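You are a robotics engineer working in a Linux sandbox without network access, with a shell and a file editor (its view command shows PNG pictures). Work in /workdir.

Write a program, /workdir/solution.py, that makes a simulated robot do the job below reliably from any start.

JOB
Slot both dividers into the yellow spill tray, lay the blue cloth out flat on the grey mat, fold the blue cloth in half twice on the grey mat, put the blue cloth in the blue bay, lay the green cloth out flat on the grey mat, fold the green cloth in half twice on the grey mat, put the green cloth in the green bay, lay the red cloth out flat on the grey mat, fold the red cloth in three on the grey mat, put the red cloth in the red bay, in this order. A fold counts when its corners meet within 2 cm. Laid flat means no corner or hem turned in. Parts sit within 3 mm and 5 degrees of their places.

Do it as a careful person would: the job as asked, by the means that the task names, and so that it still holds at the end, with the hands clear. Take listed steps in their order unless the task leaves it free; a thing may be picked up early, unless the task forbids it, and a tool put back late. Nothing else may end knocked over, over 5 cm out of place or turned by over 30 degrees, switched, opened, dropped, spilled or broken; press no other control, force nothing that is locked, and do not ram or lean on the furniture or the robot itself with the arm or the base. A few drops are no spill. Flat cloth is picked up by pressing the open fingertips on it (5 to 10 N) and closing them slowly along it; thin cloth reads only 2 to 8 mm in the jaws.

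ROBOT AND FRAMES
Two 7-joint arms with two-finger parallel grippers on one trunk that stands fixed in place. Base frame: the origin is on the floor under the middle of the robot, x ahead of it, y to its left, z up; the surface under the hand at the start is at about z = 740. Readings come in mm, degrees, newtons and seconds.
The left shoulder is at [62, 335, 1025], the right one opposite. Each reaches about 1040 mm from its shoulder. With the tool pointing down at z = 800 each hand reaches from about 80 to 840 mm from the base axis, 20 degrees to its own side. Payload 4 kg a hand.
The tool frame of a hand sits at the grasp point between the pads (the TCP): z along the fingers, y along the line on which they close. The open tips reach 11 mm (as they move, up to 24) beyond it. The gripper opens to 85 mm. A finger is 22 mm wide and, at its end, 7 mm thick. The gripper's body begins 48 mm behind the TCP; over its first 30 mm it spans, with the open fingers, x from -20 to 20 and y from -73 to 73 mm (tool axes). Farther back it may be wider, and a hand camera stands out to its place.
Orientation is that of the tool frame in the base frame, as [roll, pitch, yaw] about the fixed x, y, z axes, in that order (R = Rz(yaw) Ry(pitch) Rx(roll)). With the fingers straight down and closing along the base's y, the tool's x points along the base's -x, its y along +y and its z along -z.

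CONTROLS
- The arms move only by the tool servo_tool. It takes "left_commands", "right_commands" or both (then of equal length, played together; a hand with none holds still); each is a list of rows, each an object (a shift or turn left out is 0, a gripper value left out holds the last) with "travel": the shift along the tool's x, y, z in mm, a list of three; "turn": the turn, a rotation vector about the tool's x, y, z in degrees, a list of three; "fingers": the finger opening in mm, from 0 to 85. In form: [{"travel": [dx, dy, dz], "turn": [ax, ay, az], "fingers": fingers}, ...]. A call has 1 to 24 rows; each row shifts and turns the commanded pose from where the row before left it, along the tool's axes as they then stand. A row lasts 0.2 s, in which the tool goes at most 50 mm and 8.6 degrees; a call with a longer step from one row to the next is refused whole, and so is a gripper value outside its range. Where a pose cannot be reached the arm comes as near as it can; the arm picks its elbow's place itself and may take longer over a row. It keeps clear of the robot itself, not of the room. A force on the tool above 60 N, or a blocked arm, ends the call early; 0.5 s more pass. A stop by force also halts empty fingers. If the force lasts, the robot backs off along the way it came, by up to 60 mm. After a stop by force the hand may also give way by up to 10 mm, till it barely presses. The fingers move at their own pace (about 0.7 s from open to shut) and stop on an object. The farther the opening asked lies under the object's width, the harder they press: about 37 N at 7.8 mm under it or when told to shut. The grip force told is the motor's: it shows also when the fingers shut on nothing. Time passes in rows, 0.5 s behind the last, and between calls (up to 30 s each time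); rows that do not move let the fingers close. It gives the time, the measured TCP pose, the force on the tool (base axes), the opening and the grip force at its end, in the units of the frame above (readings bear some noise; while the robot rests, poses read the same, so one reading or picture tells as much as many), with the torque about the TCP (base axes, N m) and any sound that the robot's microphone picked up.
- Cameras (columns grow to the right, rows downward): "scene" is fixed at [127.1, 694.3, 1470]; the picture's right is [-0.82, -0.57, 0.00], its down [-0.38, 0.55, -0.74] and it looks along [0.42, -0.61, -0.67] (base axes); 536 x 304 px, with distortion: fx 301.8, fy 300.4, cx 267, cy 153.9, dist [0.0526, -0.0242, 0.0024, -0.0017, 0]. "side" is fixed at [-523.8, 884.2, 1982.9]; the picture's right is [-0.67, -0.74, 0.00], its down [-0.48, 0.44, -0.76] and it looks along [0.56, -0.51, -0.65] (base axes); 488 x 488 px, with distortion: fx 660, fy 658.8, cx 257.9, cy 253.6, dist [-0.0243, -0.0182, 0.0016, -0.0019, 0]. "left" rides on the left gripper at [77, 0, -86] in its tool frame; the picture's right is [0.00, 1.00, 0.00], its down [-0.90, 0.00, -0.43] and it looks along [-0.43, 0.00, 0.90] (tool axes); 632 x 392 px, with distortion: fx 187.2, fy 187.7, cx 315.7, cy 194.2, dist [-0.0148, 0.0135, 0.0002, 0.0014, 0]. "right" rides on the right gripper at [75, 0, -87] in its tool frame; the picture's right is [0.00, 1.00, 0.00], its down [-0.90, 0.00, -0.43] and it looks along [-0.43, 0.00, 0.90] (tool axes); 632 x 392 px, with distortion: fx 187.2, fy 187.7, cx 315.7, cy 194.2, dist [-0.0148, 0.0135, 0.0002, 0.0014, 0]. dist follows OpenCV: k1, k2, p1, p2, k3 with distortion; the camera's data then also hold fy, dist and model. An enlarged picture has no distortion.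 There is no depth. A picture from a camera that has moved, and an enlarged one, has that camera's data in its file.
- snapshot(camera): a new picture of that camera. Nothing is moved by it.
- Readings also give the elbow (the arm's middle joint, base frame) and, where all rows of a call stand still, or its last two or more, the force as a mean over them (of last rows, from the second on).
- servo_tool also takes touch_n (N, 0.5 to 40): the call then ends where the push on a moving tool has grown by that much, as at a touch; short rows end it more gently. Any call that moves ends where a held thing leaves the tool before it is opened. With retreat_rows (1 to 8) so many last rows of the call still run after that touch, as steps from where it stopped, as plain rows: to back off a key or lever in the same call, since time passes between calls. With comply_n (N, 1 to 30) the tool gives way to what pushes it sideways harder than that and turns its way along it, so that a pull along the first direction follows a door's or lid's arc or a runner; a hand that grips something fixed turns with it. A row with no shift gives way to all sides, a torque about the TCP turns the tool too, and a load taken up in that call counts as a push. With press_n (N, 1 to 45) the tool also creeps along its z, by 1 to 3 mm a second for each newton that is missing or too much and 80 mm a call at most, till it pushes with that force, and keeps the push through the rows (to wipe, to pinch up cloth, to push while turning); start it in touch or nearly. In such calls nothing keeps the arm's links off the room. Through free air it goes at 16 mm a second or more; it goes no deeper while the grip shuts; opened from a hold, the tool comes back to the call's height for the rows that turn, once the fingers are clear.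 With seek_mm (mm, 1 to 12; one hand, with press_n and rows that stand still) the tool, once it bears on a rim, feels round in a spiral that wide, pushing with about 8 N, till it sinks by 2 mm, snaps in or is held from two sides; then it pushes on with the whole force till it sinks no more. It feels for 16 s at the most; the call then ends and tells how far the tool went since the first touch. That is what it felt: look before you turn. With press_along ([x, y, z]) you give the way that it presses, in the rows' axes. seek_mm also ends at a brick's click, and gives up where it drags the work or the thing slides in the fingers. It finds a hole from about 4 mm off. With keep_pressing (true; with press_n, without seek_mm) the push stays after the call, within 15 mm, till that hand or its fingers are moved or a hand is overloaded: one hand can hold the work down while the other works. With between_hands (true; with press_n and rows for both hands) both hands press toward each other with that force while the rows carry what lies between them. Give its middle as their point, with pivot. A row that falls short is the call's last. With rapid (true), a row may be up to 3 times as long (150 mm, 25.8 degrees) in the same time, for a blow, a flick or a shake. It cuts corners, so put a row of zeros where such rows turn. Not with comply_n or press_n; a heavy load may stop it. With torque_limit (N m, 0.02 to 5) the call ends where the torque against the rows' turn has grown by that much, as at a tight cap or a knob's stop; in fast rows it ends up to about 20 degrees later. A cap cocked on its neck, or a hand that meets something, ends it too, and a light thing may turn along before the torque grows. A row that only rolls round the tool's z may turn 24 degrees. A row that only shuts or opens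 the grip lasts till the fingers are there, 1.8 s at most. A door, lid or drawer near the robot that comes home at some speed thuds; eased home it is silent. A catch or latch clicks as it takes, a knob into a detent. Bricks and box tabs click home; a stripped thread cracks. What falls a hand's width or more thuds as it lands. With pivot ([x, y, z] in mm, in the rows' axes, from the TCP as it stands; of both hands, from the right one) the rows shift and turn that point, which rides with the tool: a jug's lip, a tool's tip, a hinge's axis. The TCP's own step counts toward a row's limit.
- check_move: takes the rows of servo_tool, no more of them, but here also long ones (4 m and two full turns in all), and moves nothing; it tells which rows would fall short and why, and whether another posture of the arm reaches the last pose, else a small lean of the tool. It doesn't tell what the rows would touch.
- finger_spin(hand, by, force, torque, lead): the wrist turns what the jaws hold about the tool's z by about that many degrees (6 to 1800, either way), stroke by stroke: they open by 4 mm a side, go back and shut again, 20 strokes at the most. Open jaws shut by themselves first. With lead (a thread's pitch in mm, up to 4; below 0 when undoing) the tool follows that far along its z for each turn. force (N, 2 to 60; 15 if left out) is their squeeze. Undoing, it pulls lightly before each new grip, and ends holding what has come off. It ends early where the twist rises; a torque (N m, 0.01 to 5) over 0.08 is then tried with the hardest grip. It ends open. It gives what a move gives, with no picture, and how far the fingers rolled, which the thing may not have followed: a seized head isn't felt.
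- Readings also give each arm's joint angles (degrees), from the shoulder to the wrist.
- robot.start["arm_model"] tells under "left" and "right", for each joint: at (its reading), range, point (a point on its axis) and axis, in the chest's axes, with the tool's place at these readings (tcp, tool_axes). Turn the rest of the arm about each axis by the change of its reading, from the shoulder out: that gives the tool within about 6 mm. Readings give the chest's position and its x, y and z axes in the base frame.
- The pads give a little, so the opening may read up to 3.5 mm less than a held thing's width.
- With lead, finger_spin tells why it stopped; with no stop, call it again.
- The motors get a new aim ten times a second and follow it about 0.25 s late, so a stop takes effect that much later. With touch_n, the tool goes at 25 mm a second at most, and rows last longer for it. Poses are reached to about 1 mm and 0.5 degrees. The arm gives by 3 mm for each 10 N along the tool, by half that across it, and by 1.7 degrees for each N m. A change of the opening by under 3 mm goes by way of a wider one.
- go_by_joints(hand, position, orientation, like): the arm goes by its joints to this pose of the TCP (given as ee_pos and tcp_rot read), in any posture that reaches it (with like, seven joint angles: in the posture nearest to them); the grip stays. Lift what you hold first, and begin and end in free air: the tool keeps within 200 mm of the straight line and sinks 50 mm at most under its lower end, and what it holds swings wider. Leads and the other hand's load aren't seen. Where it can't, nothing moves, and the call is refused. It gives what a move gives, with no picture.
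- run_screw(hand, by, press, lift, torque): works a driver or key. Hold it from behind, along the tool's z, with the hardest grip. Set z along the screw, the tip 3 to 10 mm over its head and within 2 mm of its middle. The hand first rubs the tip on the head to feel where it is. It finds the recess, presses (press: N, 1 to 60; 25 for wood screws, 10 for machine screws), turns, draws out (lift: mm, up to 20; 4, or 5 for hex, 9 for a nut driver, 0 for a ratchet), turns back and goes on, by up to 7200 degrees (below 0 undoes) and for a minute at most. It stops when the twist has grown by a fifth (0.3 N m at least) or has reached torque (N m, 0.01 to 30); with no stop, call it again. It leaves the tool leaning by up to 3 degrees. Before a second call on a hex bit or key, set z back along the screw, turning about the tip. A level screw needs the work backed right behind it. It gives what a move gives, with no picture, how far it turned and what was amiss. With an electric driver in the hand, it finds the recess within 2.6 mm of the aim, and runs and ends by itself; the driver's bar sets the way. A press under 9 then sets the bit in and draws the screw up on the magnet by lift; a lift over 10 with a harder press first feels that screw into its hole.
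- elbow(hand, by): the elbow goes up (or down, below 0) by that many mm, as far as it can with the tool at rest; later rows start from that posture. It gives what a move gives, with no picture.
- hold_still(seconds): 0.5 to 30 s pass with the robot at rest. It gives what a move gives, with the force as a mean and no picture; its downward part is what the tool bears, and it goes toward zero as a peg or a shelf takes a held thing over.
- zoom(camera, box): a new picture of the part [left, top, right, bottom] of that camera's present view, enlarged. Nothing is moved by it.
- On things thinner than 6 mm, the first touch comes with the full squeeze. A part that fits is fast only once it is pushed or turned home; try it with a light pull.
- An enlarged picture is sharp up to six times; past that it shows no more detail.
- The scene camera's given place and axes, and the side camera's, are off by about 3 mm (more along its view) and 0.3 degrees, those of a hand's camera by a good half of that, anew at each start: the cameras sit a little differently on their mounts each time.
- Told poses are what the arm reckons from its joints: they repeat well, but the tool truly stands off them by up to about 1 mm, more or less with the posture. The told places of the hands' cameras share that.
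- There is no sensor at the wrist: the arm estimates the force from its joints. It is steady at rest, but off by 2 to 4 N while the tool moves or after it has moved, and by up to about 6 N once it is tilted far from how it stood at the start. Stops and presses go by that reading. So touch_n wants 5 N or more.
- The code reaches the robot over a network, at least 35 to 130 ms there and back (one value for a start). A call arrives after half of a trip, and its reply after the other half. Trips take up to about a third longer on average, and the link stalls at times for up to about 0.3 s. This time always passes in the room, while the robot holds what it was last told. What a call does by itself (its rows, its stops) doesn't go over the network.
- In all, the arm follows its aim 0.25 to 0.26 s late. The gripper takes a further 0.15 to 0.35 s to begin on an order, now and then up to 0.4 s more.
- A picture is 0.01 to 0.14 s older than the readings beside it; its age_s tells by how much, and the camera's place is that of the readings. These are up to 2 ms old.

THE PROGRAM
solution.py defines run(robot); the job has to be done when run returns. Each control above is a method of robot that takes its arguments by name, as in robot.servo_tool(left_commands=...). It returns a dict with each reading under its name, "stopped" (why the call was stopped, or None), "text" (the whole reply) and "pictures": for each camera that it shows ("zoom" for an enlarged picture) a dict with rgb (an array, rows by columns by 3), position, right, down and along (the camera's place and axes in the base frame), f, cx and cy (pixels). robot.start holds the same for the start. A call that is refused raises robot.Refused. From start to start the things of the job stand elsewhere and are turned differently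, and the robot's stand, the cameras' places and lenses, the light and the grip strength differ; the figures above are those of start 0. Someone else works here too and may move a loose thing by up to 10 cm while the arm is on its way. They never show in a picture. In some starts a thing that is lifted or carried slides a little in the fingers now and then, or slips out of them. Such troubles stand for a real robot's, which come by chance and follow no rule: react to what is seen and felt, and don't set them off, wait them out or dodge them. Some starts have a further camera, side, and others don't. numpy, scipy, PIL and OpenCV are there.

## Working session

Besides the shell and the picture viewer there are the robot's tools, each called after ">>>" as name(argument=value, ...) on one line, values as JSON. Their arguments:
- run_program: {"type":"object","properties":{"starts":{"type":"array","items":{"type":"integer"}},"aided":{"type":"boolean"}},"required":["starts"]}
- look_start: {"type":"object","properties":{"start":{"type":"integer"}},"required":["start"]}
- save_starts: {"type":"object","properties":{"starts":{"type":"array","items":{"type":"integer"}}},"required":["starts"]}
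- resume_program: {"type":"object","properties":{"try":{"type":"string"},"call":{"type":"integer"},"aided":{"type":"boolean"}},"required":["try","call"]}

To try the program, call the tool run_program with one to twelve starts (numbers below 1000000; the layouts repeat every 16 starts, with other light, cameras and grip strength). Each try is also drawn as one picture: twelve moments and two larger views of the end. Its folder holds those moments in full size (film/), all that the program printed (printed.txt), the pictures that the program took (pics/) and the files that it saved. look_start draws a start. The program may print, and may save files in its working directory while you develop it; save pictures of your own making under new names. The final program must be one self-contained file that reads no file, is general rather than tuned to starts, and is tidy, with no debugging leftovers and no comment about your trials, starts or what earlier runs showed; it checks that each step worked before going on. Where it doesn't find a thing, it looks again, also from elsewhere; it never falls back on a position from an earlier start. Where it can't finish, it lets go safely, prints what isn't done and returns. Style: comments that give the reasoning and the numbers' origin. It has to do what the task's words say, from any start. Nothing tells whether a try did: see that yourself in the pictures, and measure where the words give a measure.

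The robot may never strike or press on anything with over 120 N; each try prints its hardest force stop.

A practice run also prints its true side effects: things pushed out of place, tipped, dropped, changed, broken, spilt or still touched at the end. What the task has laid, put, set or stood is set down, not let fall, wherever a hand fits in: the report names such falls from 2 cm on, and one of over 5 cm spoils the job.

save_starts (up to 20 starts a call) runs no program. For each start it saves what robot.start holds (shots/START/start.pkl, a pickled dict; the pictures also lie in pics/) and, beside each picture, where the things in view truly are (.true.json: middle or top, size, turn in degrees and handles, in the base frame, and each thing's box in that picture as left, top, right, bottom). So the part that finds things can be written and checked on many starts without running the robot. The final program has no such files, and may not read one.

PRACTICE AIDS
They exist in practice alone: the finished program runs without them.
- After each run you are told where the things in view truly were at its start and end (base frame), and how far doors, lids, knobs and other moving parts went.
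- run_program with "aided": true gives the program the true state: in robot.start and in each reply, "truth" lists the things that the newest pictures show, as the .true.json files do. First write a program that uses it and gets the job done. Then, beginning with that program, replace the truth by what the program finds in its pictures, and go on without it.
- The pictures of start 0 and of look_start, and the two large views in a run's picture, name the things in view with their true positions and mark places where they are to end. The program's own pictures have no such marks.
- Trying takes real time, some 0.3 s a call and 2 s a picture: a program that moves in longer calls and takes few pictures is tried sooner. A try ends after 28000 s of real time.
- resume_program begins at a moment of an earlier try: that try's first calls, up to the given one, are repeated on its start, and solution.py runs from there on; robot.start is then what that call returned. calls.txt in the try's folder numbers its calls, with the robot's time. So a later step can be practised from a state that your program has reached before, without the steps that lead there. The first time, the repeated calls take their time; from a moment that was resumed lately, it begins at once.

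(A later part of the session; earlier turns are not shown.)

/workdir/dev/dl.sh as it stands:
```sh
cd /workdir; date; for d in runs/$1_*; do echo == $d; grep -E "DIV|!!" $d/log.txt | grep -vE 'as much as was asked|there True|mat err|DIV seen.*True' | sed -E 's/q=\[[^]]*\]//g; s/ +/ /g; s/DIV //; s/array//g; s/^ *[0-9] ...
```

>>> run_program(starts=[0,9,19,20,22,23,24,26,27,28,30,31], aided=true)

```text
start 0: the program ran to its end; ended at 134 s after 62 calls; force stops 0; side effects: none; picture: runs/031_start0/film.png
truly, at the start (base frame, mm): long divider middle [787.0, -132.0, 760.0], turned -90.0 degrees; short divider middle [673.0, -217.0, 765.0], turned -84.0 degrees; blue cloth middle [387.0, 435.0, 757.0], its own corners [[378.0, 500.0, 741.0], [314.0, 404.0, 743.0], [398.0, 325.0, 743.0], [471.0, 517.0, 741.0]], 36% lying open; grey mat top [425.0, 60.0, 741.0], turned -90.0 degrees; blue bay top [369.0, -222.0, 744.0], turned -90.0 degrees; green cloth middle [704.0, 400.0, 755.0], its own corners [[713.0, 438.0, 741.0], [775.0, 392.0, 741.0], [700.0, 462.0, 773.0], [620.0, 463.0, 741.0]], 26% lying open; green bay top [540.0, -222.0, 744.0], turned -90.0 degrees; red cloth middle [686.0, 115.0, 758.0], its own corners [[669.0, 129.0, 741.0], [765.0, 20.0, 742.0], [666.0, 57.0, 781.0], [664.0, 231.0, 742.0]], 27% lying open; red bay top [455.0, -374.0, 744.0], turned -90.0 degrees; spill tray middle [455.0, -290.0, 757.0], turned -90.0 degrees; divider stand middle [694.0, -214.0, 748.0], turned -84.0 degrees
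truly, at the end (base frame, mm): long divider middle [456.0, -307.0, 764.0], turned -180.0 degrees; short divider middle [456.0, -223.0, 764.0], turned 90.0 degrees; blue cloth middle [387.0, 435.0, 757.0], its own corners [[378.0, 500.0, 741.0], [314.0, 404.0, 743.0], [398.0, 325.0, 743.0], [471.0, 517.0, 741.0]], 36% lying open; grey mat top [425.0, 60.0, 741.0], turned -90.0 degrees; blue bay top [371.0, -223.0, 744.0], turned -90.0 degrees; green cloth middle [704.0, 400.0, 755.0], its own corners [[713.0, 438.0, 741.0], [775.0, 392.0, 741.0], [700.0, 462.0, 773.0], [620.0, 463.0, 741.0]], 26% lying open; green bay top [542.0, -222.0, 744.0], turned -90.0 degrees; red cloth middle [686.0, 115.0, 758.0], its own corners [[669.0, 129.0, 741.0], [765.0, 20.0, 742.0], [666.0, 57.0, 781.0], [664.0, 231.0, 742.0]], 27% lying open; red bay top [457.0, -375.0, 744.0], turned -90.0 degrees; spill tray middle [456.0, -291.0, 757.0], turned -90.0 degrees; divider stand middle [694.0, -214.0, 748.0], turned -84.0 degrees

start 9: the program ran to its end; ended at 54 s after 30 calls; force stops 0; side effects: none; picture: runs/031_start9/film.png
truly, at the start (base frame, mm): long divider middle [811.0, -153.0, 760.0], turned -128.0 degrees; short divider middle [691.0, -164.0, 765.0], turned -94.0 degrees; blue cloth middle [404.0, 391.0, 756.0], its own corners [[366.0, 468.0, 741.0], [356.0, 356.0, 741.0], [481.0, 275.0, 745.0], [495.0, 463.0, 741.0]], 41% lying open; grey mat top [425.0, 110.0, 741.0], turned -90.0 degrees; blue bay top [369.0, -172.0, 744.0], turned -90.0 degrees; green cloth middle [737.0, 438.0, 753.0], its own corners [[755.0, 484.0, 741.0], [806.0, 422.0, 742.0], [733.0, 502.0, 758.0], [650.0, 500.0, 741.0]], 25% lying open; green bay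 top [540.0, -172.0, 744.0], turned -90.0 degrees; red cloth middle [704.0, 178.0, 758.0], its own corners [[666.0, 199.0, 741.0], [727.0, 85.0, 742.0], [679.0, 218.0, 764.0], [662.0, 293.0, 741.0]], 24% lying open; red bay top [455.0, -324.0, 744.0], turned -90.0 degrees; spill tray middle [455.0, -240.0, 757.0], turned -90.0 degrees; divider stand middle [713.0, -166.0, 748.0], turned -94.0 degrees
truly, at the end (base frame, mm): long divider middle [811.0, -153.0, 760.0], turned -128.0 degrees; short divider middle [691.0, -164.0, 765.0], turned -94.0 degrees; blue cloth middle [404.0, 391.0, 756.0], its own corners [[366.0, 468.0, 741.0], [356.0, 356.0, 741.0], [481.0, 275.0, 745.0], [495.0, 463.0, 741.0]], 41% lying open; grey mat top [425.0, 110.0, 741.0], turned -90.0 degrees; blue bay top [369.0, -172.0, 744.0], turned -90.0 degrees; green cloth middle [737.0, 438.0, 753.0], its own corners [[755.0, 484.0, 741.0], [806.0, 422.0, 742.0], [733.0, 502.0, 758.0], [650.0, 500.0, 741.0]], 25% lying open; green bay top [540.0, -172.0, 744.0], turned -90.0 degrees; red cloth middle [704.0, 178.0, 758.0], its own corners [[666.0, 199.0, 741.0], [727.0, 85.0, 742.0], [679.0, 218.0, 764.0], [662.0, 293.0, 741.0]], 24% lying open; red bay top [455.0, -324.0, 744.0], turned -90.0 degrees; divider stand middle [713.0, -166.0, 748.0], turned -94.0 degrees; spill tray middle [455.0, -240.0, 757.0], turned -90.0 degrees
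the mat is not to be seen

start 19: the program ran to its end; ended at 137 s after 62 calls; force stops 0; side effects: none; picture: runs/031_start19/film.png
truly, at the start (base frame, mm): long divider middle [781.0, -309.0, 765.0], turned -108.0 degrees; short divider middle [739.0, -296.0, 765.0], turned -108.0 degrees; blue cloth middle [442.0, 313.0, 757.0], its own corners [[404.0, 375.0, 741.0], [380.0, 275.0, 741.0], [542.0, 212.0, 741.0], [488.0, 426.0, 741.0]], 43% lying open; grey mat top [475.0, 10.0, 741.0], turned -90.0 degrees; blue bay top [419.0, -272.0, 744.0], turned -90.0 degrees; green cloth middle [723.0, 342.0, 758.0], its own corners [[736.0, 378.0, 741.0], [780.0, 289.0, 760.0], [753.0, 373.0, 789.0], [622.0, 386.0, 741.0]], 25% lying open; green bay top [590.0, -272.0, 744.0], turned -90.0 degrees; red cloth middle [721.0, 88.0, 759.0], its own corners [[682.0, 117.0, 741.0], [738.0, -8.0, 742.0], [687.0, 78.0, 785.0], [667.0, 195.0, 741.0]], 24% lying open; red bay top [505.0, -424.0, 744.0], turned -90.0 degrees; spill tray middle [505.0, -340.0, 757.0], turned -90.0 degrees; divider stand middle [760.0, -302.0, 748.0], turned -108.0 degrees
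truly, at the end (base frame, mm): long divider middle [506.0, -357.0, 764.0], turned 180.0 degrees; short divider middle [506.0, -272.0, 764.0], turned 90.0 degrees; blue cloth middle [442.0, 313.0, 757.0], its own corners [[404.0, 375.0, 741.0], [380.0, 275.0, 741.0], [542.0, 212.0, 741.0], [488.0, 426.0, 741.0]], 43% lying open; grey mat top [475.0, 10.0, 741.0], turned -90.0 degrees; blue bay top [421.0, -272.0, 744.0], turned -90.0 degrees; green cloth middle [723.0, 342.0, 758.0], its own corners [[736.0, 378.0, 741.0], [780.0, 289.0, 760.0], [753.0, 373.0, 789.0], [622.0, 386.0, 741.0]], 25% lying open; green bay top [592.0, -272.0, 744.0], turned -90.0 degrees; red cloth middle [721.0, 88.0, 759.0], its own corners [[682.0, 117.0, 741.0], [738.0, -8.0, 742.0], [687.0, 78.0, 785.0], [667.0, 195.0, 741.0]], 24% lying open; red bay top [506.0, -424.0, 744.0], turned -90.0 degrees; spill tray middle [506.0, -340.0, 757.0], turned -90.0 degrees; divider stand middle [760.0, -302.0, 748.0], turned -108.0 degrees

start 20: the program ran to its end; ended at 76 s after 34 calls; force stops 0; side effects: none; picture: runs/031_start20/film.png
truly, at the start (base frame, mm): long divider middle [751.0, -164.0, 760.0], turned -78.0 degrees; short divider middle [623.0, -165.0, 765.0], turned -87.0 degrees; blue cloth middle [387.0, 436.0, 759.0], its own corners [[368.0, 489.0, 741.0], [325.0, 406.0, 741.0], [416.0, 316.0, 742.0], [457.0, 512.0, 741.0]], 38% lying open; grey mat top [375.0, 110.0, 741.0], turned -90.0 degrees; blue bay top [320.0, -172.0, 744.0], turned -90.0 degrees; green cloth middle [664.0, 370.0, 756.0], its own corners [[679.0, 399.0, 741.0], [723.0, 332.0, 751.0], [671.0, 432.0, 776.0], [573.0, 435.0, 741.0]], 25% lying open; green bay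 top [491.0, -172.0, 744.0], turned -90.0 degrees; red cloth middle [610.0, 176.0, 758.0], its own corners [[587.0, 196.0, 741.0], [643.0, 82.0, 742.0], [571.0, 225.0, 768.0], [570.0, 296.0, 741.0]], 23% lying open; red bay top [405.0, -324.0, 744.0], turned -90.0 degrees; divider stand middle [645.0, -164.0, 748.0], turned -87.0 degrees; spill tray middle [405.0, -240.0, 757.0], turned -90.0 degrees
truly, at the end (base frame, mm): long divider middle [751.0, -164.0, 760.0], turned -78.0 degrees; short divider middle [623.0, -165.0, 765.0], turned -87.0 degrees; blue cloth middle [387.0, 436.0, 759.0], its own corners [[368.0, 489.0, 741.0], [325.0, 406.0, 741.0], [416.0, 316.0, 742.0], [457.0, 512.0, 741.0]], 38% lying open; grey mat top [375.0, 110.0, 741.0], turned -90.0 degrees; blue bay top [320.0, -172.0, 744.0], turned -90.0 degrees; green cloth middle [664.0, 370.0, 756.0], its own corners [[679.0, 399.0, 741.0], [723.0, 332.0, 751.0], [671.0, 432.0, 776.0], [573.0, 435.0, 741.0]], 25% lying open; green bay top [491.0, -172.0, 744.0], turned -90.0 degrees; red cloth middle [610.0, 176.0, 758.0], its own corners [[587.0, 196.0, 741.0], [643.0, 82.0, 742.0], [571.0, 225.0, 768.0], [570.0, 296.0, 741.0]], 23% lying open; red bay top [405.0, -324.0, 744.0], turned -90.0 degrees; spill tray middle [405.0, -240.0, 757.0], turned -90.0 degrees; divider stand middle [645.0, -164.0, 748.0], turned -87.0 degrees
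the long divider is not to be seen

start 22: the program ran to its end; ended at 131 s after 61 calls; force stops 0; side effects: none; picture: runs/031_start22/film.png
truly, at the start (base frame, mm): long divider middle [815.0, -216.0, 760.0], turned 76.0 degrees; short divider middle [688.0, -235.0, 765.0], turned -99.0 degrees; blue cloth middle [427.0, 450.0, 756.0], its own corners [[401.0, 524.0, 741.0], [378.0, 414.0, 742.0], [456.0, 378.0, 741.0], [508.0, 543.0, 741.0]], 41% lying open; grey mat top [425.0, 60.0, 741.0], turned -90.0 degrees; blue bay top [370.0, -222.0, 744.0], turned -90.0 degrees; green cloth middle [748.0, 392.0, 756.0], its own corners [[770.0, 428.0, 741.0], [806.0, 362.0, 741.0], [759.0, 455.0, 753.0], [674.0, 470.0, 743.0]], 25% lying open; green bay top [541.0, -222.0, 744.0], turned -90.0 degrees; red cloth middle [665.0, 99.0, 760.0], its own corners [[645.0, 123.0, 741.0], [683.0, -16.0, 742.0], [630.0, 66.0, 780.0], [627.0, 209.0, 741.0]], 24% lying open; red bay top [455.0, -374.0, 744.0], turned -90.0 degrees; spill tray middle [455.0, -290.0, 757.0], turned -90.0 degrees; divider stand middle [710.0, -238.0, 748.0], turned -99.0 degrees
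truly, at the end (base frame, mm): long divider middle [456.0, -306.0, 764.0], turned 0.0 degrees; short divider middle [456.0, -222.0, 764.0], turned 90.0 degrees; blue cloth middle [427.0, 450.0, 756.0], its own corners [[401.0, 524.0, 741.0], [378.0, 414.0, 742.0], [456.0, 378.0, 741.0], [508.0, 543.0, 741.0]], 41% lying open; grey mat top [425.0, 60.0, 741.0], turned -90.0 degrees; blue bay top [370.0, -222.0, 744.0], turned -90.0 degrees; green cloth middle [748.0, 392.0, 756.0], its own corners [[770.0, 428.0, 741.0], [806.0, 362.0, 741.0], [759.0, 455.0, 753.0], [674.0, 470.0, 743.0]], 25% lying open; green bay top [541.0, -222.0, 744.0], turned -90.0 degrees; red cloth middle [665.0, 99.0, 760.0], its own corners [[645.0, 123.0, 741.0], [683.0, -16.0, 742.0], [630.0, 66.0, 780.0], [627.0, 209.0, 741.0]], 24% lying open; red bay top [456.0, -374.0, 744.0], turned -90.0 degrees; spill tray middle [456.0, -290.0, 757.0], turned -90.0 degrees; divider stand middle [710.0, -238.0, 748.0], turned -99.0 degrees

start 23: the program ran to its end; ended at 144 s after 68 calls; force stops 0; side effects: none; picture: runs/031_start23/film.png
truly, at the start (base frame, mm): long divider middle [881.0, -241.0, 760.0], turned 80.0 degrees; short divider middle [724.0, -126.0, 765.0], turned -86.0 degrees; blue cloth middle [455.0, 403.0, 757.0], its own corners [[444.0, 458.0, 741.0], [390.0, 398.0, 741.0], [539.0, 298.0, 745.0], [518.0, 499.0, 741.0]], 40% lying open; grey mat top [475.0, 60.0, 741.0], turned -90.0 degrees; blue bay top [419.0, -222.0, 744.0], turned -90.0 degrees; green cloth middle [759.0, 383.0, 755.0], its own corners [[775.0, 418.0, 741.0], [828.0, 354.0, 742.0], [755.0, 443.0, 758.0], [678.0, 458.0, 741.0]], 27% lying open; green bay top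 [590.0, -222.0, 744.0], turned -90.0 degrees; red cloth middle [701.0, 118.0, 759.0], its own corners [[677.0, 153.0, 741.0], [714.0, 22.0, 742.0], [657.0, 110.0, 798.0], [666.0, 237.0, 741.0]], 24% lying open; red bay top [505.0, -374.0, 744.0], turned -90.0 degrees; spill tray middle [505.0, -290.0, 757.0], turned -90.0 degrees; divider stand middle [746.0, -125.0, 748.0], turned -86.0 degrees
truly, at the end (base frame, mm): long divider middle [507.0, -307.0, 764.0], turned 0.0 degrees; short divider middle [507.0, -222.0, 764.0], turned 90.0 degrees; blue cloth middle [455.0, 403.0, 757.0], its own corners [[444.0, 458.0, 741.0], [390.0, 398.0, 741.0], [539.0, 298.0, 745.0], [518.0, 499.0, 741.0]], 40% lying open; grey mat top [475.0, 60.0, 741.0], turned -90.0 degrees; blue bay top [421.0, -222.0, 744.0], turned -90.0 degrees; green cloth middle [759.0, 383.0, 755.0], its own corners [[775.0, 418.0, 741.0], [828.0, 354.0, 742.0], [755.0, 443.0, 758.0], [678.0, 458.0, 741.0]], 27% lying open; green bay top [592.0, -222.0, 744.0], turned -90.0 degrees; red cloth middle [701.0, 118.0, 759.0], its own corners [[677.0, 153.0, 741.0], [714.0, 22.0, 742.0], [657.0, 110.0, 798.0], [666.0, 237.0, 741.0]], 24% lying open; red bay top [507.0, -374.0, 744.0], turned -90.0 degrees; spill tray middle [507.0, -290.0, 757.0], turned -90.0 degrees; divider stand middle [747.0, -125.0, 748.0], turned -86.0 degrees

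start 24: the program ran to its end; ended at 141 s after 63 calls; force stops 0; side effects: none; picture: runs/031_start24/film.png
truly, at the start (base frame, mm): long divider middle [867.0, -302.0, 760.0], turned 117.0 degrees; short divider middle [728.0, -270.0, 765.0], turned -90.0 degrees; blue cloth middle [464.0, 319.0, 754.0], its own corners [[418.0, 371.0, 741.0], [403.0, 271.0, 741.0], [574.0, 222.0, 743.0], [501.0, 440.0, 741.0]], 46% lying open; grey mat top [475.0, 10.0, 741.0], turned -90.0 degrees; blue bay top [419.0, -272.0, 744.0], turned -90.0 degrees; green cloth middle [715.0, 356.0, 756.0], its own corners [[714.0, 389.0, 741.0], [785.0, 344.0, 742.0], [725.0, 414.0, 762.0], [626.0, 407.0, 741.0]], 24% lying open; green bay top [590.0, -272.0, 744.0], turned -90.0 degrees; red cloth middle [723.0, 132.0, 756.0], its own corners [[710.0, 146.0, 741.0], [756.0, 4.0, 742.0], [667.0, 162.0, 746.0], [709.0, 250.0, 746.0]], 25% lying open; red bay top [505.0, -424.0, 744.0], turned -90.0 degrees; spill tray middle [505.0, -340.0, 757.0], turned -90.0 degrees; divider stand middle [750.0, -270.0, 748.0], turned -90.0 degrees
truly, at the end (base frame, mm): long divider middle [505.0, -357.0, 764.0], turned 180.0 degrees; short divider middle [505.0, -272.0, 764.0], turned 90.0 degrees; blue cloth middle [464.0, 319.0, 754.0], its own corners [[418.0, 371.0, 741.0], [403.0, 271.0, 741.0], [574.0, 222.0, 743.0], [501.0, 440.0, 741.0]], 46% lying open; grey mat top [475.0, 10.0, 741.0], turned -90.0 degrees; blue bay top [420.0, -272.0, 744.0], turned -90.0 degrees; green cloth middle [715.0, 356.0, 756.0], its own corners [[714.0, 389.0, 741.0], [785.0, 344.0, 742.0], [725.0, 414.0, 762.0], [626.0, 407.0, 741.0]], 24% lying open; green bay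 top [591.0, -272.0, 744.0], turned -90.0 degrees; red cloth middle [723.0, 132.0, 756.0], its own corners [[710.0, 146.0, 741.0], [756.0, 4.0, 742.0], [667.0, 162.0, 746.0], [709.0, 250.0, 746.0]], 25% lying open; red bay top [505.0, -424.0, 744.0], turned -90.0 degrees; spill tray middle [505.0, -340.0, 757.0], turned -90.0 degrees; divider stand middle [750.0, -270.0, 748.0], turned -90.0 degrees

start 26: the program ran to its end; ended at 137 s after 61 calls; force stops 0; side effects: none; picture: runs/031_start26/film.png
truly, at the start (base frame, mm): long divider middle [810.0, -235.0, 760.0], turned 65.0 degrees; short divider middle [683.0, -199.0, 765.0], turned -108.0 degrees; blue cloth middle [423.0, 327.0, 755.0], its own corners [[380.0, 354.0, 741.0], [396.0, 276.0, 741.0], [541.0, 249.0, 748.0], [447.0, 450.0, 741.0]], 44% lying open; grey mat top [425.0, 10.0, 741.0], turned -90.0 degrees; blue bay top [369.0, -272.0, 744.0], turned -90.0 degrees; green cloth middle [690.0, 276.0, 753.0], its own corners [[700.0, 311.0, 741.0], [765.0, 276.0, 741.0], [673.0, 338.0, 767.0], [601.0, 334.0, 741.0]], 27% lying open; green bay top [540.0, -272.0, 744.0], turned -90.0 degrees; red cloth middle [713.0, 50.0, 757.0], its own corners [[702.0, 63.0, 741.0], [756.0, -72.0, 742.0], [654.0, 49.0, 761.0], [694.0, 153.0, 741.0]], 25% lying open; red bay top [455.0, -424.0, 744.0], turned -90.0 degrees; spill tray middle [455.0, -340.0, 757.0], turned -90.0 degrees; divider stand middle [704.0, -206.0, 748.0], turned -108.0 degrees
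truly, at the end (base frame, mm): long divider middle [456.0, -356.0, 764.0], turned 0.0 degrees; short divider middle [455.0, -272.0, 764.0], turned 90.0 degrees; blue cloth middle [423.0, 327.0, 755.0], its own corners [[380.0, 354.0, 741.0], [396.0, 276.0, 741.0], [541.0, 249.0, 748.0], [447.0, 450.0, 741.0]], 44% lying open; grey mat top [425.0, 10.0, 741.0], turned -90.0 degrees; blue bay top [370.0, -272.0, 744.0], turned -90.0 degrees; green cloth middle [690.0, 276.0, 753.0], its own corners [[700.0, 311.0, 741.0], [765.0, 276.0, 741.0], [673.0, 338.0, 767.0], [601.0, 334.0, 741.0]], 27% lying open; green bay top [541.0, -272.0, 744.0], turned -90.0 degrees; red cloth middle [713.0, 50.0, 757.0], its own corners [[702.0, 63.0, 741.0], [756.0, -72.0, 742.0], [654.0, 49.0, 761.0], [694.0, 153.0, 741.0]], 25% lying open; red bay top [455.0, -424.0, 744.0], turned -90.0 degrees; spill tray middle [455.0, -340.0, 757.0], turned -90.0 degrees; divider stand middle [704.0, -206.0, 748.0], turned -108.0 degrees

start 27: the program ran to its end; ended at 141 s after 62 calls; force stops 0; side effects: none; picture: runs/031_start27/film.png
truly, at the start (base frame, mm): long divider middle [826.0, -270.0, 760.0], turned 65.0 degrees; short divider middle [672.0, -232.0, 765.0], turned -95.0 degrees; blue cloth middle [407.0, 258.0, 760.0], its own corners [[386.0, 313.0, 741.0], [324.0, 234.0, 746.0], [409.0, 191.0, 741.0], [453.0, 353.0, 741.0]], 31% lying open; grey mat top [425.0, -40.0, 741.0], turned -90.0 degrees; blue bay top [369.0, -322.0, 744.0], turned -90.0 degrees; green cloth middle [676.0, 305.0, 757.0], its own corners [[665.0, 348.0, 741.0], [744.0, 313.0, 741.0], [706.0, 370.0, 775.0], [554.0, 320.0, 741.0]], 26% lying open; green bay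 top [540.0, -322.0, 744.0], turned -90.0 degrees; red cloth middle [735.0, -17.0, 759.0], its own corners [[701.0, -2.0, 741.0], [763.0, -130.0, 742.0], [721.0, -29.0, 788.0], [653.0, 47.0, 741.0]], 25% lying open; red bay top [455.0, -474.0, 744.0], turned -90.0 degrees; spill tray middle [455.0, -390.0, 757.0], turned -90.0 degrees; divider stand middle [694.0, -233.0, 748.0], turned -95.0 degrees
truly, at the end (base frame, mm): long divider middle [458.0, -406.0, 764.0], turned 0.0 degrees; short divider middle [458.0, -322.0, 764.0], turned 90.0 degrees; blue cloth middle [407.0, 258.0, 760.0], its own corners [[386.0, 313.0, 741.0], [324.0, 234.0, 746.0], [409.0, 191.0, 741.0], [453.0, 353.0, 741.0]], 31% lying open; grey mat top [425.0, -40.0, 741.0], turned -90.0 degrees; blue bay top [372.0, -322.0, 744.0], turned -90.0 degrees; green cloth middle [676.0, 305.0, 757.0], its own corners [[665.0, 348.0, 741.0], [744.0, 313.0, 741.0], [706.0, 370.0, 775.0], [554.0, 320.0, 741.0]], 26% lying open; green bay top [543.0, -322.0, 744.0], turned -90.0 degrees; red cloth middle [735.0, -17.0, 759.0], its own corners [[701.0, -2.0, 741.0], [763.0, -130.0, 742.0], [721.0, -29.0, 788.0], [653.0, 47.0, 741.0]], 25% lying open; red bay top [457.0, -474.0, 744.0], turned -90.0 degrees; spill tray middle [457.0, -390.0, 757.0], turned -90.0 degrees; divider stand middle [694.0, -233.0, 748.0], turned -95.0 degrees

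start 28: the program ran to its end; ended at 145 s after 64 calls; force stops 0; side effects: none; picture: runs/031_start28/film.png
truly, at the start (base frame, mm): long divider middle [850.0, -276.0, 760.0], turned 89.0 degrees; short divider middle [720.0, -224.0, 765.0], turned -84.0 degrees; blue cloth middle [427.0, 361.0, 754.0], its own corners [[369.0, 402.0, 741.0], [381.0, 307.0, 741.0], [545.0, 273.0, 746.0], [447.0, 487.0, 741.0]], 46% lying open; grey mat top [475.0, 10.0, 741.0], turned -90.0 degrees; blue bay top [419.0, -272.0, 744.0], turned -90.0 degrees; green cloth middle [689.0, 266.0, 755.0], its own corners [[691.0, 299.0, 741.0], [761.0, 256.0, 754.0], [671.0, 328.0, 766.0], [583.0, 290.0, 741.0]], 25% lying open; green bay top [590.0, -272.0, 744.0], turned -90.0 degrees; red cloth middle [754.0, 62.0, 756.0], its own corners [[737.0, 59.0, 741.0], [793.0, -70.0, 742.0], [706.0, 86.0, 760.0], [722.0, 173.0, 741.0]], 27% lying open; red bay top [505.0, -424.0, 744.0], turned -90.0 degrees; spill tray middle [505.0, -340.0, 757.0], turned -90.0 degrees; divider stand middle [742.0, -221.0, 748.0], turned -84.0 degrees
truly, at the end (base frame, mm): long divider middle [506.0, -357.0, 764.0], turned 0.0 degrees; short divider middle [506.0, -273.0, 764.0], turned 90.0 degrees; blue cloth middle [427.0, 361.0, 754.0], its own corners [[369.0, 402.0, 741.0], [381.0, 307.0, 741.0], [545.0, 273.0, 746.0], [447.0, 487.0, 741.0]], 46% lying open; grey mat top [475.0, 10.0, 741.0], turned -90.0 degrees; blue bay top [420.0, -273.0, 744.0], turned -90.0 degrees; green cloth middle [689.0, 266.0, 755.0], its own corners [[691.0, 299.0, 741.0], [761.0, 256.0, 754.0], [671.0, 328.0, 766.0], [583.0, 290.0, 741.0]], 25% lying open; green bay top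 [591.0, -273.0, 744.0], turned -90.0 degrees; red cloth middle [754.0, 62.0, 756.0], its own corners [[737.0, 59.0, 741.0], [793.0, -70.0, 742.0], [706.0, 86.0, 760.0], [722.0, 173.0, 741.0]], 27% lying open; red bay top [505.0, -425.0, 744.0], turned -90.0 degrees; spill tray middle [505.0, -341.0, 757.0], turned -90.0 degrees; divider stand middle [742.0, -221.0, 748.0], turned -84.0 degrees

start 30: the program ran to its end; ended at 134 s after 62 calls; force stops 0; side effects: none; picture: runs/031_start30/film.png
truly, at the start (base frame, mm): long divider middle [828.0, -132.0, 760.0], turned 102.0 degrees; short divider middle [670.0, -248.0, 765.0], turned -84.0 degrees; blue cloth middle [412.0, 361.0, 758.0], its own corners [[375.0, 432.0, 741.0], [363.0, 341.0, 741.0], [457.0, 284.0, 741.0], [486.0, 452.0, 741.0]], 35% lying open; grey mat top [425.0, 60.0, 741.0], turned -90.0 degrees; blue bay top [369.0, -222.0, 744.0], turned -90.0 degrees; green cloth middle [651.0, 363.0, 755.0], its own corners [[666.0, 393.0, 741.0], [717.0, 337.0, 741.0], [669.0, 420.0, 768.0], [579.0, 444.0, 741.0]], 26% lying open; green bay top [540.0, -222.0, 744.0], turned -90.0 degrees; red cloth middle [668.0, 139.0, 758.0], its own corners [[662.0, 162.0, 741.0], [669.0, 32.0, 742.0], [663.0, 170.0, 766.0], [681.0, 266.0, 741.0]], 26% lying open; red bay top [455.0, -374.0, 744.0], turned -90.0 degrees; spill tray middle [455.0, -290.0, 757.0], turned -90.0 degrees; divider stand middle [692.0, -246.0, 748.0], turned -84.0 degrees
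truly, at the end (base frame, mm): long divider middle [456.0, -307.0, 764.0], turned 0.0 degrees; short divider middle [456.0, -222.0, 764.0], turned 90.0 degrees; blue cloth middle [412.0, 361.0, 758.0], its own corners [[375.0, 432.0, 741.0], [363.0, 341.0, 741.0], [457.0, 284.0, 741.0], [486.0, 452.0, 741.0]], 35% lying open; grey mat top [425.0, 60.0, 741.0], turned -90.0 degrees; blue bay top [370.0, -222.0, 744.0], turned -90.0 degrees; green cloth middle [651.0, 363.0, 755.0], its own corners [[666.0, 393.0, 741.0], [717.0, 337.0, 741.0], [669.0, 420.0, 768.0], [579.0, 444.0, 741.0]], 26% lying open; green bay top [541.0, -222.0, 744.0], turned -90.0 degrees; red cloth middle [668.0, 139.0, 758.0], its own corners [[662.0, 162.0, 741.0], [669.0, 32.0, 742.0], [663.0, 170.0, 766.0], [681.0, 266.0, 741.0]], 26% lying open; red bay top [455.0, -374.0, 744.0], turned -90.0 degrees; spill tray middle [455.0, -290.0, 757.0], turned -90.0 degrees; divider stand middle [694.0, -246.0, 748.0], turned -84.0 degrees

start 31: the program ran to its end; ended at 136 s after 63 calls; force stops 0; side effects: none; picture: runs/031_start31/film.png
truly, at the start (base frame, mm): long divider middle [782.0, -209.0, 765.0], turned -78.0 degrees; short divider middle [739.0, -218.0, 765.0], turned -78.0 degrees; blue cloth middle [352.0, 308.0, 758.0], its own corners [[317.0, 374.0, 741.0], [299.0, 289.0, 741.0], [446.0, 217.0, 742.0], [410.0, 407.0, 741.0]], 37% lying open; grey mat top [425.0, 10.0, 741.0], turned -90.0 degrees; blue bay top [370.0, -272.0, 744.0], turned -90.0 degrees; green cloth middle [707.0, 351.0, 755.0], its own corners [[721.0, 376.0, 741.0], [775.0, 330.0, 743.0], [720.0, 408.0, 756.0], [635.0, 428.0, 741.0]], 26% lying open; green bay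 top [541.0, -272.0, 744.0], turned -90.0 degrees; red cloth middle [691.0, 113.0, 756.0], its own corners [[663.0, 142.0, 741.0], [697.0, 8.0, 742.0], [662.0, 182.0, 761.0], [631.0, 215.0, 744.0]], 23% lying open; red bay top [455.0, -424.0, 744.0], turned -90.0 degrees; spill tray middle [455.0, -340.0, 757.0], turned -90.0 degrees; divider stand middle [761.0, -214.0, 748.0], turned -78.0 degrees
truly, at the end (base frame, mm): long divider middle [457.0, -356.0, 764.0], turned -180.0 degrees; short divider middle [456.0, -272.0, 764.0], turned 90.0 degrees; blue cloth middle [352.0, 308.0, 758.0], its own corners [[317.0, 374.0, 741.0], [299.0, 289.0, 741.0], [446.0, 217.0, 742.0], [410.0, 407.0, 741.0]], 37% lying open; grey mat top [425.0, 10.0, 741.0], turned -90.0 degrees; blue bay top [371.0, -272.0, 744.0], turned -90.0 degrees; green cloth middle [707.0, 351.0, 755.0], its own corners [[721.0, 376.0, 741.0], [775.0, 330.0, 743.0], [720.0, 408.0, 756.0], [635.0, 428.0, 741.0]], 26% lying open; green bay top [542.0, -272.0, 744.0], turned -90.0 degrees; red cloth middle [691.0, 113.0, 756.0], its own corners [[663.0, 142.0, 741.0], [697.0, 8.0, 742.0], [662.0, 182.0, 761.0], [631.0, 215.0, 744.0]], 23% lying open; red bay top [456.0, -424.0, 744.0], turned -90.0 degrees; spill tray middle [456.0, -340.0, 757.0], turned -90.0 degrees
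```

```bash
bash /workdir/dev/dl.sh 031
```

```text
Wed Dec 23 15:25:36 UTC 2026
== runs/031_start0
tray err [0.4 -0.8 0.1]|locate err [0.7 -0.9 0.6] [787 -132 760 -90 0]|take True [455 -350 817 -180 0]|gauge True hand [-22.3 0 34.9] pitch 0.2 err [-1.2 -0.8 1 ] tilt 0.0|insert 0 True rel [1 0 0] yaw 0 tilt 0 tray [456 -290 -90]|home True 0.2 rel [1 0 0] yaw 0 tilt 0 tray [456 -290 -90]|tray err [0.9 -0.6 0.2]|locate err [-0.6 -0.9 -0 ] [673 -217 765 -84 0]|take True [457 -350 820 180 0]|gauge True hand [-0.7 -0 33.5] pitch 0.4 err [-0 -0 0.5] tilt 0.0|insert 0 True rel [0 -0.5 0 ] yaw 0 tilt 0 tray [456 -291 -90]|home True -0.2 rel [0 -0.5 0 ] yaw 0 tilt 0 tray [456 -291 -90]|tray err [0.9 -0.3 0.2]|DONE|
== runs/031_start19
tray err [0.1 0.1 -0.2]|locate err [1.6 2.5 -0.1] [781 -309 765 -108 0]|take True [501 -401 821 -180 0]|gauge True hand [-19.5 -0 31 ] pitch -0.2 err [0.1 0.2 0.7] tilt 0.0|insert 0 True rel [1 0 0] yaw 0 tilt 0 tray [506 -340 -90]|home True -0.8 rel [1 0 0] yaw 0 tilt 0 tray [506 -340 -90]|tray err [0.2 0.1 -0.2]|locate err [-0.4 1.4 -0.4] [739 -296 765 -108 0]|take True [505 -400 821 180 1]|gauge True hand [0.3 0 31 ] pitch 0.4 err [0.1 0.5 0.6] tilt 1.0|insert 0 True rel [0 -0.5 0 ] yaw 0 tilt 0 tray [506 -340 -90]|home True -0.1 rel [0 -0.5 0 ] yaw 0 tilt 0 tray [506 -340 -90]|tray err [0.7 0.3 -0.1]|DONE|
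== runs/031_start20
tray err [-0.2 -0.4 0.2]|TROUBLE the long divider is not to be seen|
== runs/031_start22
tray err [1.1 -0 0 ]|locate err [1 2 0] [815 -216 760 76 0]|take True [453 -350 817 0 0]|gauge True hand [-22.1 -0 34.1] pitch 0.3 err [1.8 0.2 1.6] tilt 0.0|insert 0 True rel [0 0 0] yaw 0 tilt 0 tray [456 -290 -90]|home True 0.2 rel [0 0 0] yaw 0 tilt 0 tray [456 -290 -90]|tray err [0.6 0.1 0 ]|locate err [0.7 0.2 -0.3] [688 -235 765 -99 0]|take True [457 -350 822 -180 0]|gauge True hand [0.1 -0 31 ] pitch 0.5 err [0 0.1 0.5] tilt 0.0|insert 0 True rel [0 -0.5 0 ] yaw 0 tilt 0 tray [456 -290 -90]|home True -0.6 rel [0 -0.5 0 ] yaw 0 tilt 0 tray [456 -290 -90]|tray err [0.7 -0 0 ]|DONE|
== runs/031_start23
tray err [0.5 -0.4 -0 ]|locate err [1.6 0.3 -0.2] [881 -241 760 80 0]|take True [506 -349 818 0 0]|gauge True hand [-22.6 0 34.8] pitch -0.2 err [-0.2 -0 0.5] tilt 0.0|insert 0 True rel [0 0 0] yaw 0 tilt 0 tray [507 -290 -90]|home True -0.3 rel [0 0 0] yaw 0 tilt 0 tray [507 -290 -90]|tray err [-0.1 -0.3 0 ]|locate err [1.7 1.5 -0.1] [724 -126 765 -86 0]|take True [506 -350 821 -180 0]|gauge True hand [1.5 -0 31.3] pitch 0.2 err [-0.3 -0.4 0.3] tilt 1.0|insert 0 True rel [0 -0.5 0 ] yaw 0 tilt 0 tray [507 -290 -90]|home True 0.0 rel [0 -0.5 0 ] yaw 0 tilt 0 tray [507 -290 -90]|tray err [0 -0.3 0 ]|DONE|
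== runs/031_start24
tray err [0.2 -0.1 -0.1]|locate err [-1.3 1.9 0.2] [867 -302 760 117 0]|take True [508 -401 818 180 0]|gauge True hand [-25.9 -0 35.5] pitch -0.1 err [-0.3 -0.2 0 ] tilt 0.0|insert 0 True rel [1 0 0] yaw 0 tilt 0 tray [505 -340 -90]|home True -0.4 rel [1 0 0] yaw 0 tilt 0 tray [505 -340 -90]|tray err [0.5 0.1 -0 ]|locate err [-0.3 0.7 0.1] [728 -270 765 -90 0]|take True [504 -399 821 180 0]|gauge True hand [1.2 0 32.2] pitch 0.0 err [-0.1 0.3 0.3] tilt 0.0|insert 0 True rel [0 -0.5 0 ] yaw 0 tilt 0 tray [505 -340 -90]|home True -0.6 rel [0 -0.5 0 ] yaw 0 tilt 0 tray [505 -340 -90]|tray err [0.7 -0.1 -0 ]|DONE|
== runs/031_start26
tray err [0.9 -0.3 -0.2]|locate err [-0.1 -2.3 -0.2] [810 -235 760 65 0]|take True [459 -400 817 0 0]|gauge True hand [-27 -0 36.7] pitch -0.1 err [1.7 -0.6 0.1] tilt 0.0|insert 0 True rel [1 0 0] yaw 0 tilt 0 tray [455 -340 -90]|home True -0.2 rel [1 0 0] yaw 0 tilt 0 tray [455 -340 -90]|tray err [1.2 -0.2 -0.2]|locate err [0.5 -1.4 -0.2] [683 -199 765 -108 0]|take True [458 -399 820 -180 0]|gauge True hand [-2.5 -0 34.8] pitch 0.2 err [1.1 -0.6 -0 ] tilt 0.0|insert 0 True rel [1 -0.5 0 ] yaw 0 tilt 0 tray [455 -340 -90]|home True 0.1 rel [0 -0.5 0 ] yaw 0 tilt 0 tray [455 -340 -90]|tray err [1.1 -0.2 -0.2]|DONE|
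== runs/031_start27
tray err [0.6 -0.4 -0.1]|locate err [1 -4.6 -0.4] [826 -270 760 65 0]|take True [457 -449 815 0 0]|gauge True hand [-25.3 0 37.4] pitch -0.3 err [-0 -0.6 0 ] tilt 0.0|insert 0 True rel [1 0 0] yaw 0 tilt 0 tray [457 -390 -90]|home True -0.3 rel [1 0 0] yaw 0 tilt 0 tray [457 -390 -90]|tray err [1 -0.6 -0 ]|locate err [1.4 -1.6 0.3] [672 -232 765 -95 0]|take True [460 -449 821 -180 0]|gauge True hand [-2.7 0 31.3] pitch -0.8 err [0.2 -0.1 -0.3] tilt 0.0|insert 0 True rel [1 -0.5 0 ] yaw 0 tilt 0 tray [457 -390 -90]|home True -0.4 rel [1 -0.5 0 ] yaw 0 tilt 0 tray [457 -390 -90]|tray err [1.1 -0.5 -0 ]|DONE|
== runs/031_start28
tray err [0.6 -0.9 -0 ]|locate err [0.2 0.7 -0.5] [850 -276 760 89 0]|take True [505 -402 817 0 0]|gauge True hand [-23 -0 32.5] pitch -0.3 err [0.8 0.2 1.7] tilt 0.0|insert 0 True rel [1 0 0] yaw 0 tilt 0 tray [505 -340 -90]|home True 0.5 rel [1 0 0] yaw 0 tilt 0 tray [505 -340 -90]|tray err [0.8 -1 -0 ]|locate err [0.2 -0.6 -0.3] [720 -224 765 -84 0]|take True [507 -401 822 180 0]|gauge True hand [-1.1 0 29.6] pitch -0.3 err [0.4 0 1 ] tilt 0.0|insert 0 True rel [1 -0.5 0 ] yaw 0 tilt 0 tray [505 -341 -90]|home True 0.3 rel [1 -0.5 0 ] yaw 0 tilt 0 tray [505 -341 -90]|tray err [0.9 -0.7 -0 ]|DONE|
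== runs/031_start30
tray err [0.4 -1.4 -0.2]|locate err [2.1 0.9 -0.4] [828 -132 760 102 0]|take True [454 -349 816 0 1]|gauge True hand [-23.5 0 33.6] pitch 0.1 err [0.1 0.5 2.1] tilt 0.0|insert 0 True rel [1 0 0] yaw 0 tilt 0 tray [455 -290 -90]|home True -0.6 rel [1 0 0] yaw 0 tilt 0 tray [455 -290 -90]|tray err [0.6 -1.6 -0.2]|locate err [2.8 -1.1 -0.3] [670 -248 765 -84 0]|take True [458 -351 821 180 0]|gauge True hand [-2.3 0 28.8] pitch 0.2 err [0.8 0.4 2 ] tilt 0.0|insert 0 True rel [1 -0.5 0 ] yaw 0 tilt 0 tray [455 -290 -90]|home True -0.3 rel [1 -0.5 0 ] yaw 0 tilt 0 tray [455 -290 -90]|tray err [0.5 -1.5 -0.2]|DONE|
== runs/031_start31
tray err [0.6 0.7 0 ]|locate err [2.7 -0.4 -0.2] [782 -209 765 -78 0]|take True [456 -397 821 180 0]|gauge True hand [-23.1 -0 31.7] pitch -0.2 err [-0.3 -0.1 -0.5] tilt 0.0|insert 0 True rel [1 1 0] yaw 0 tilt 0 tray [456 -340 -90]|home True -0.5 rel [1 1 0] yaw 0 tilt 0 tray [456 -340 -90]|tray err [0.5 0.6 0 ]|locate err [1.1 1.3 -0.2] [741 -218 765 -78 0]|take True [456 -400 823 180 0]|gauge True hand [1.3 0 31.4] pitch 0.0 err [0.5 0.4 0.3] tilt 0.0|insert 0 True rel [0 -0.5 0 ] yaw 0 tilt 0 tray [456 -340 -90]|home True -0.9 rel [0 -0.5 0 ] yaw 0 tilt 0 tray [456 -340 -90]|tray err [0.9 0.8 0 ]|DONE|
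== runs/031_start9
tray err [-0.7 0.1 -0 ]|TROUBLE the mat is not to be seen|
```

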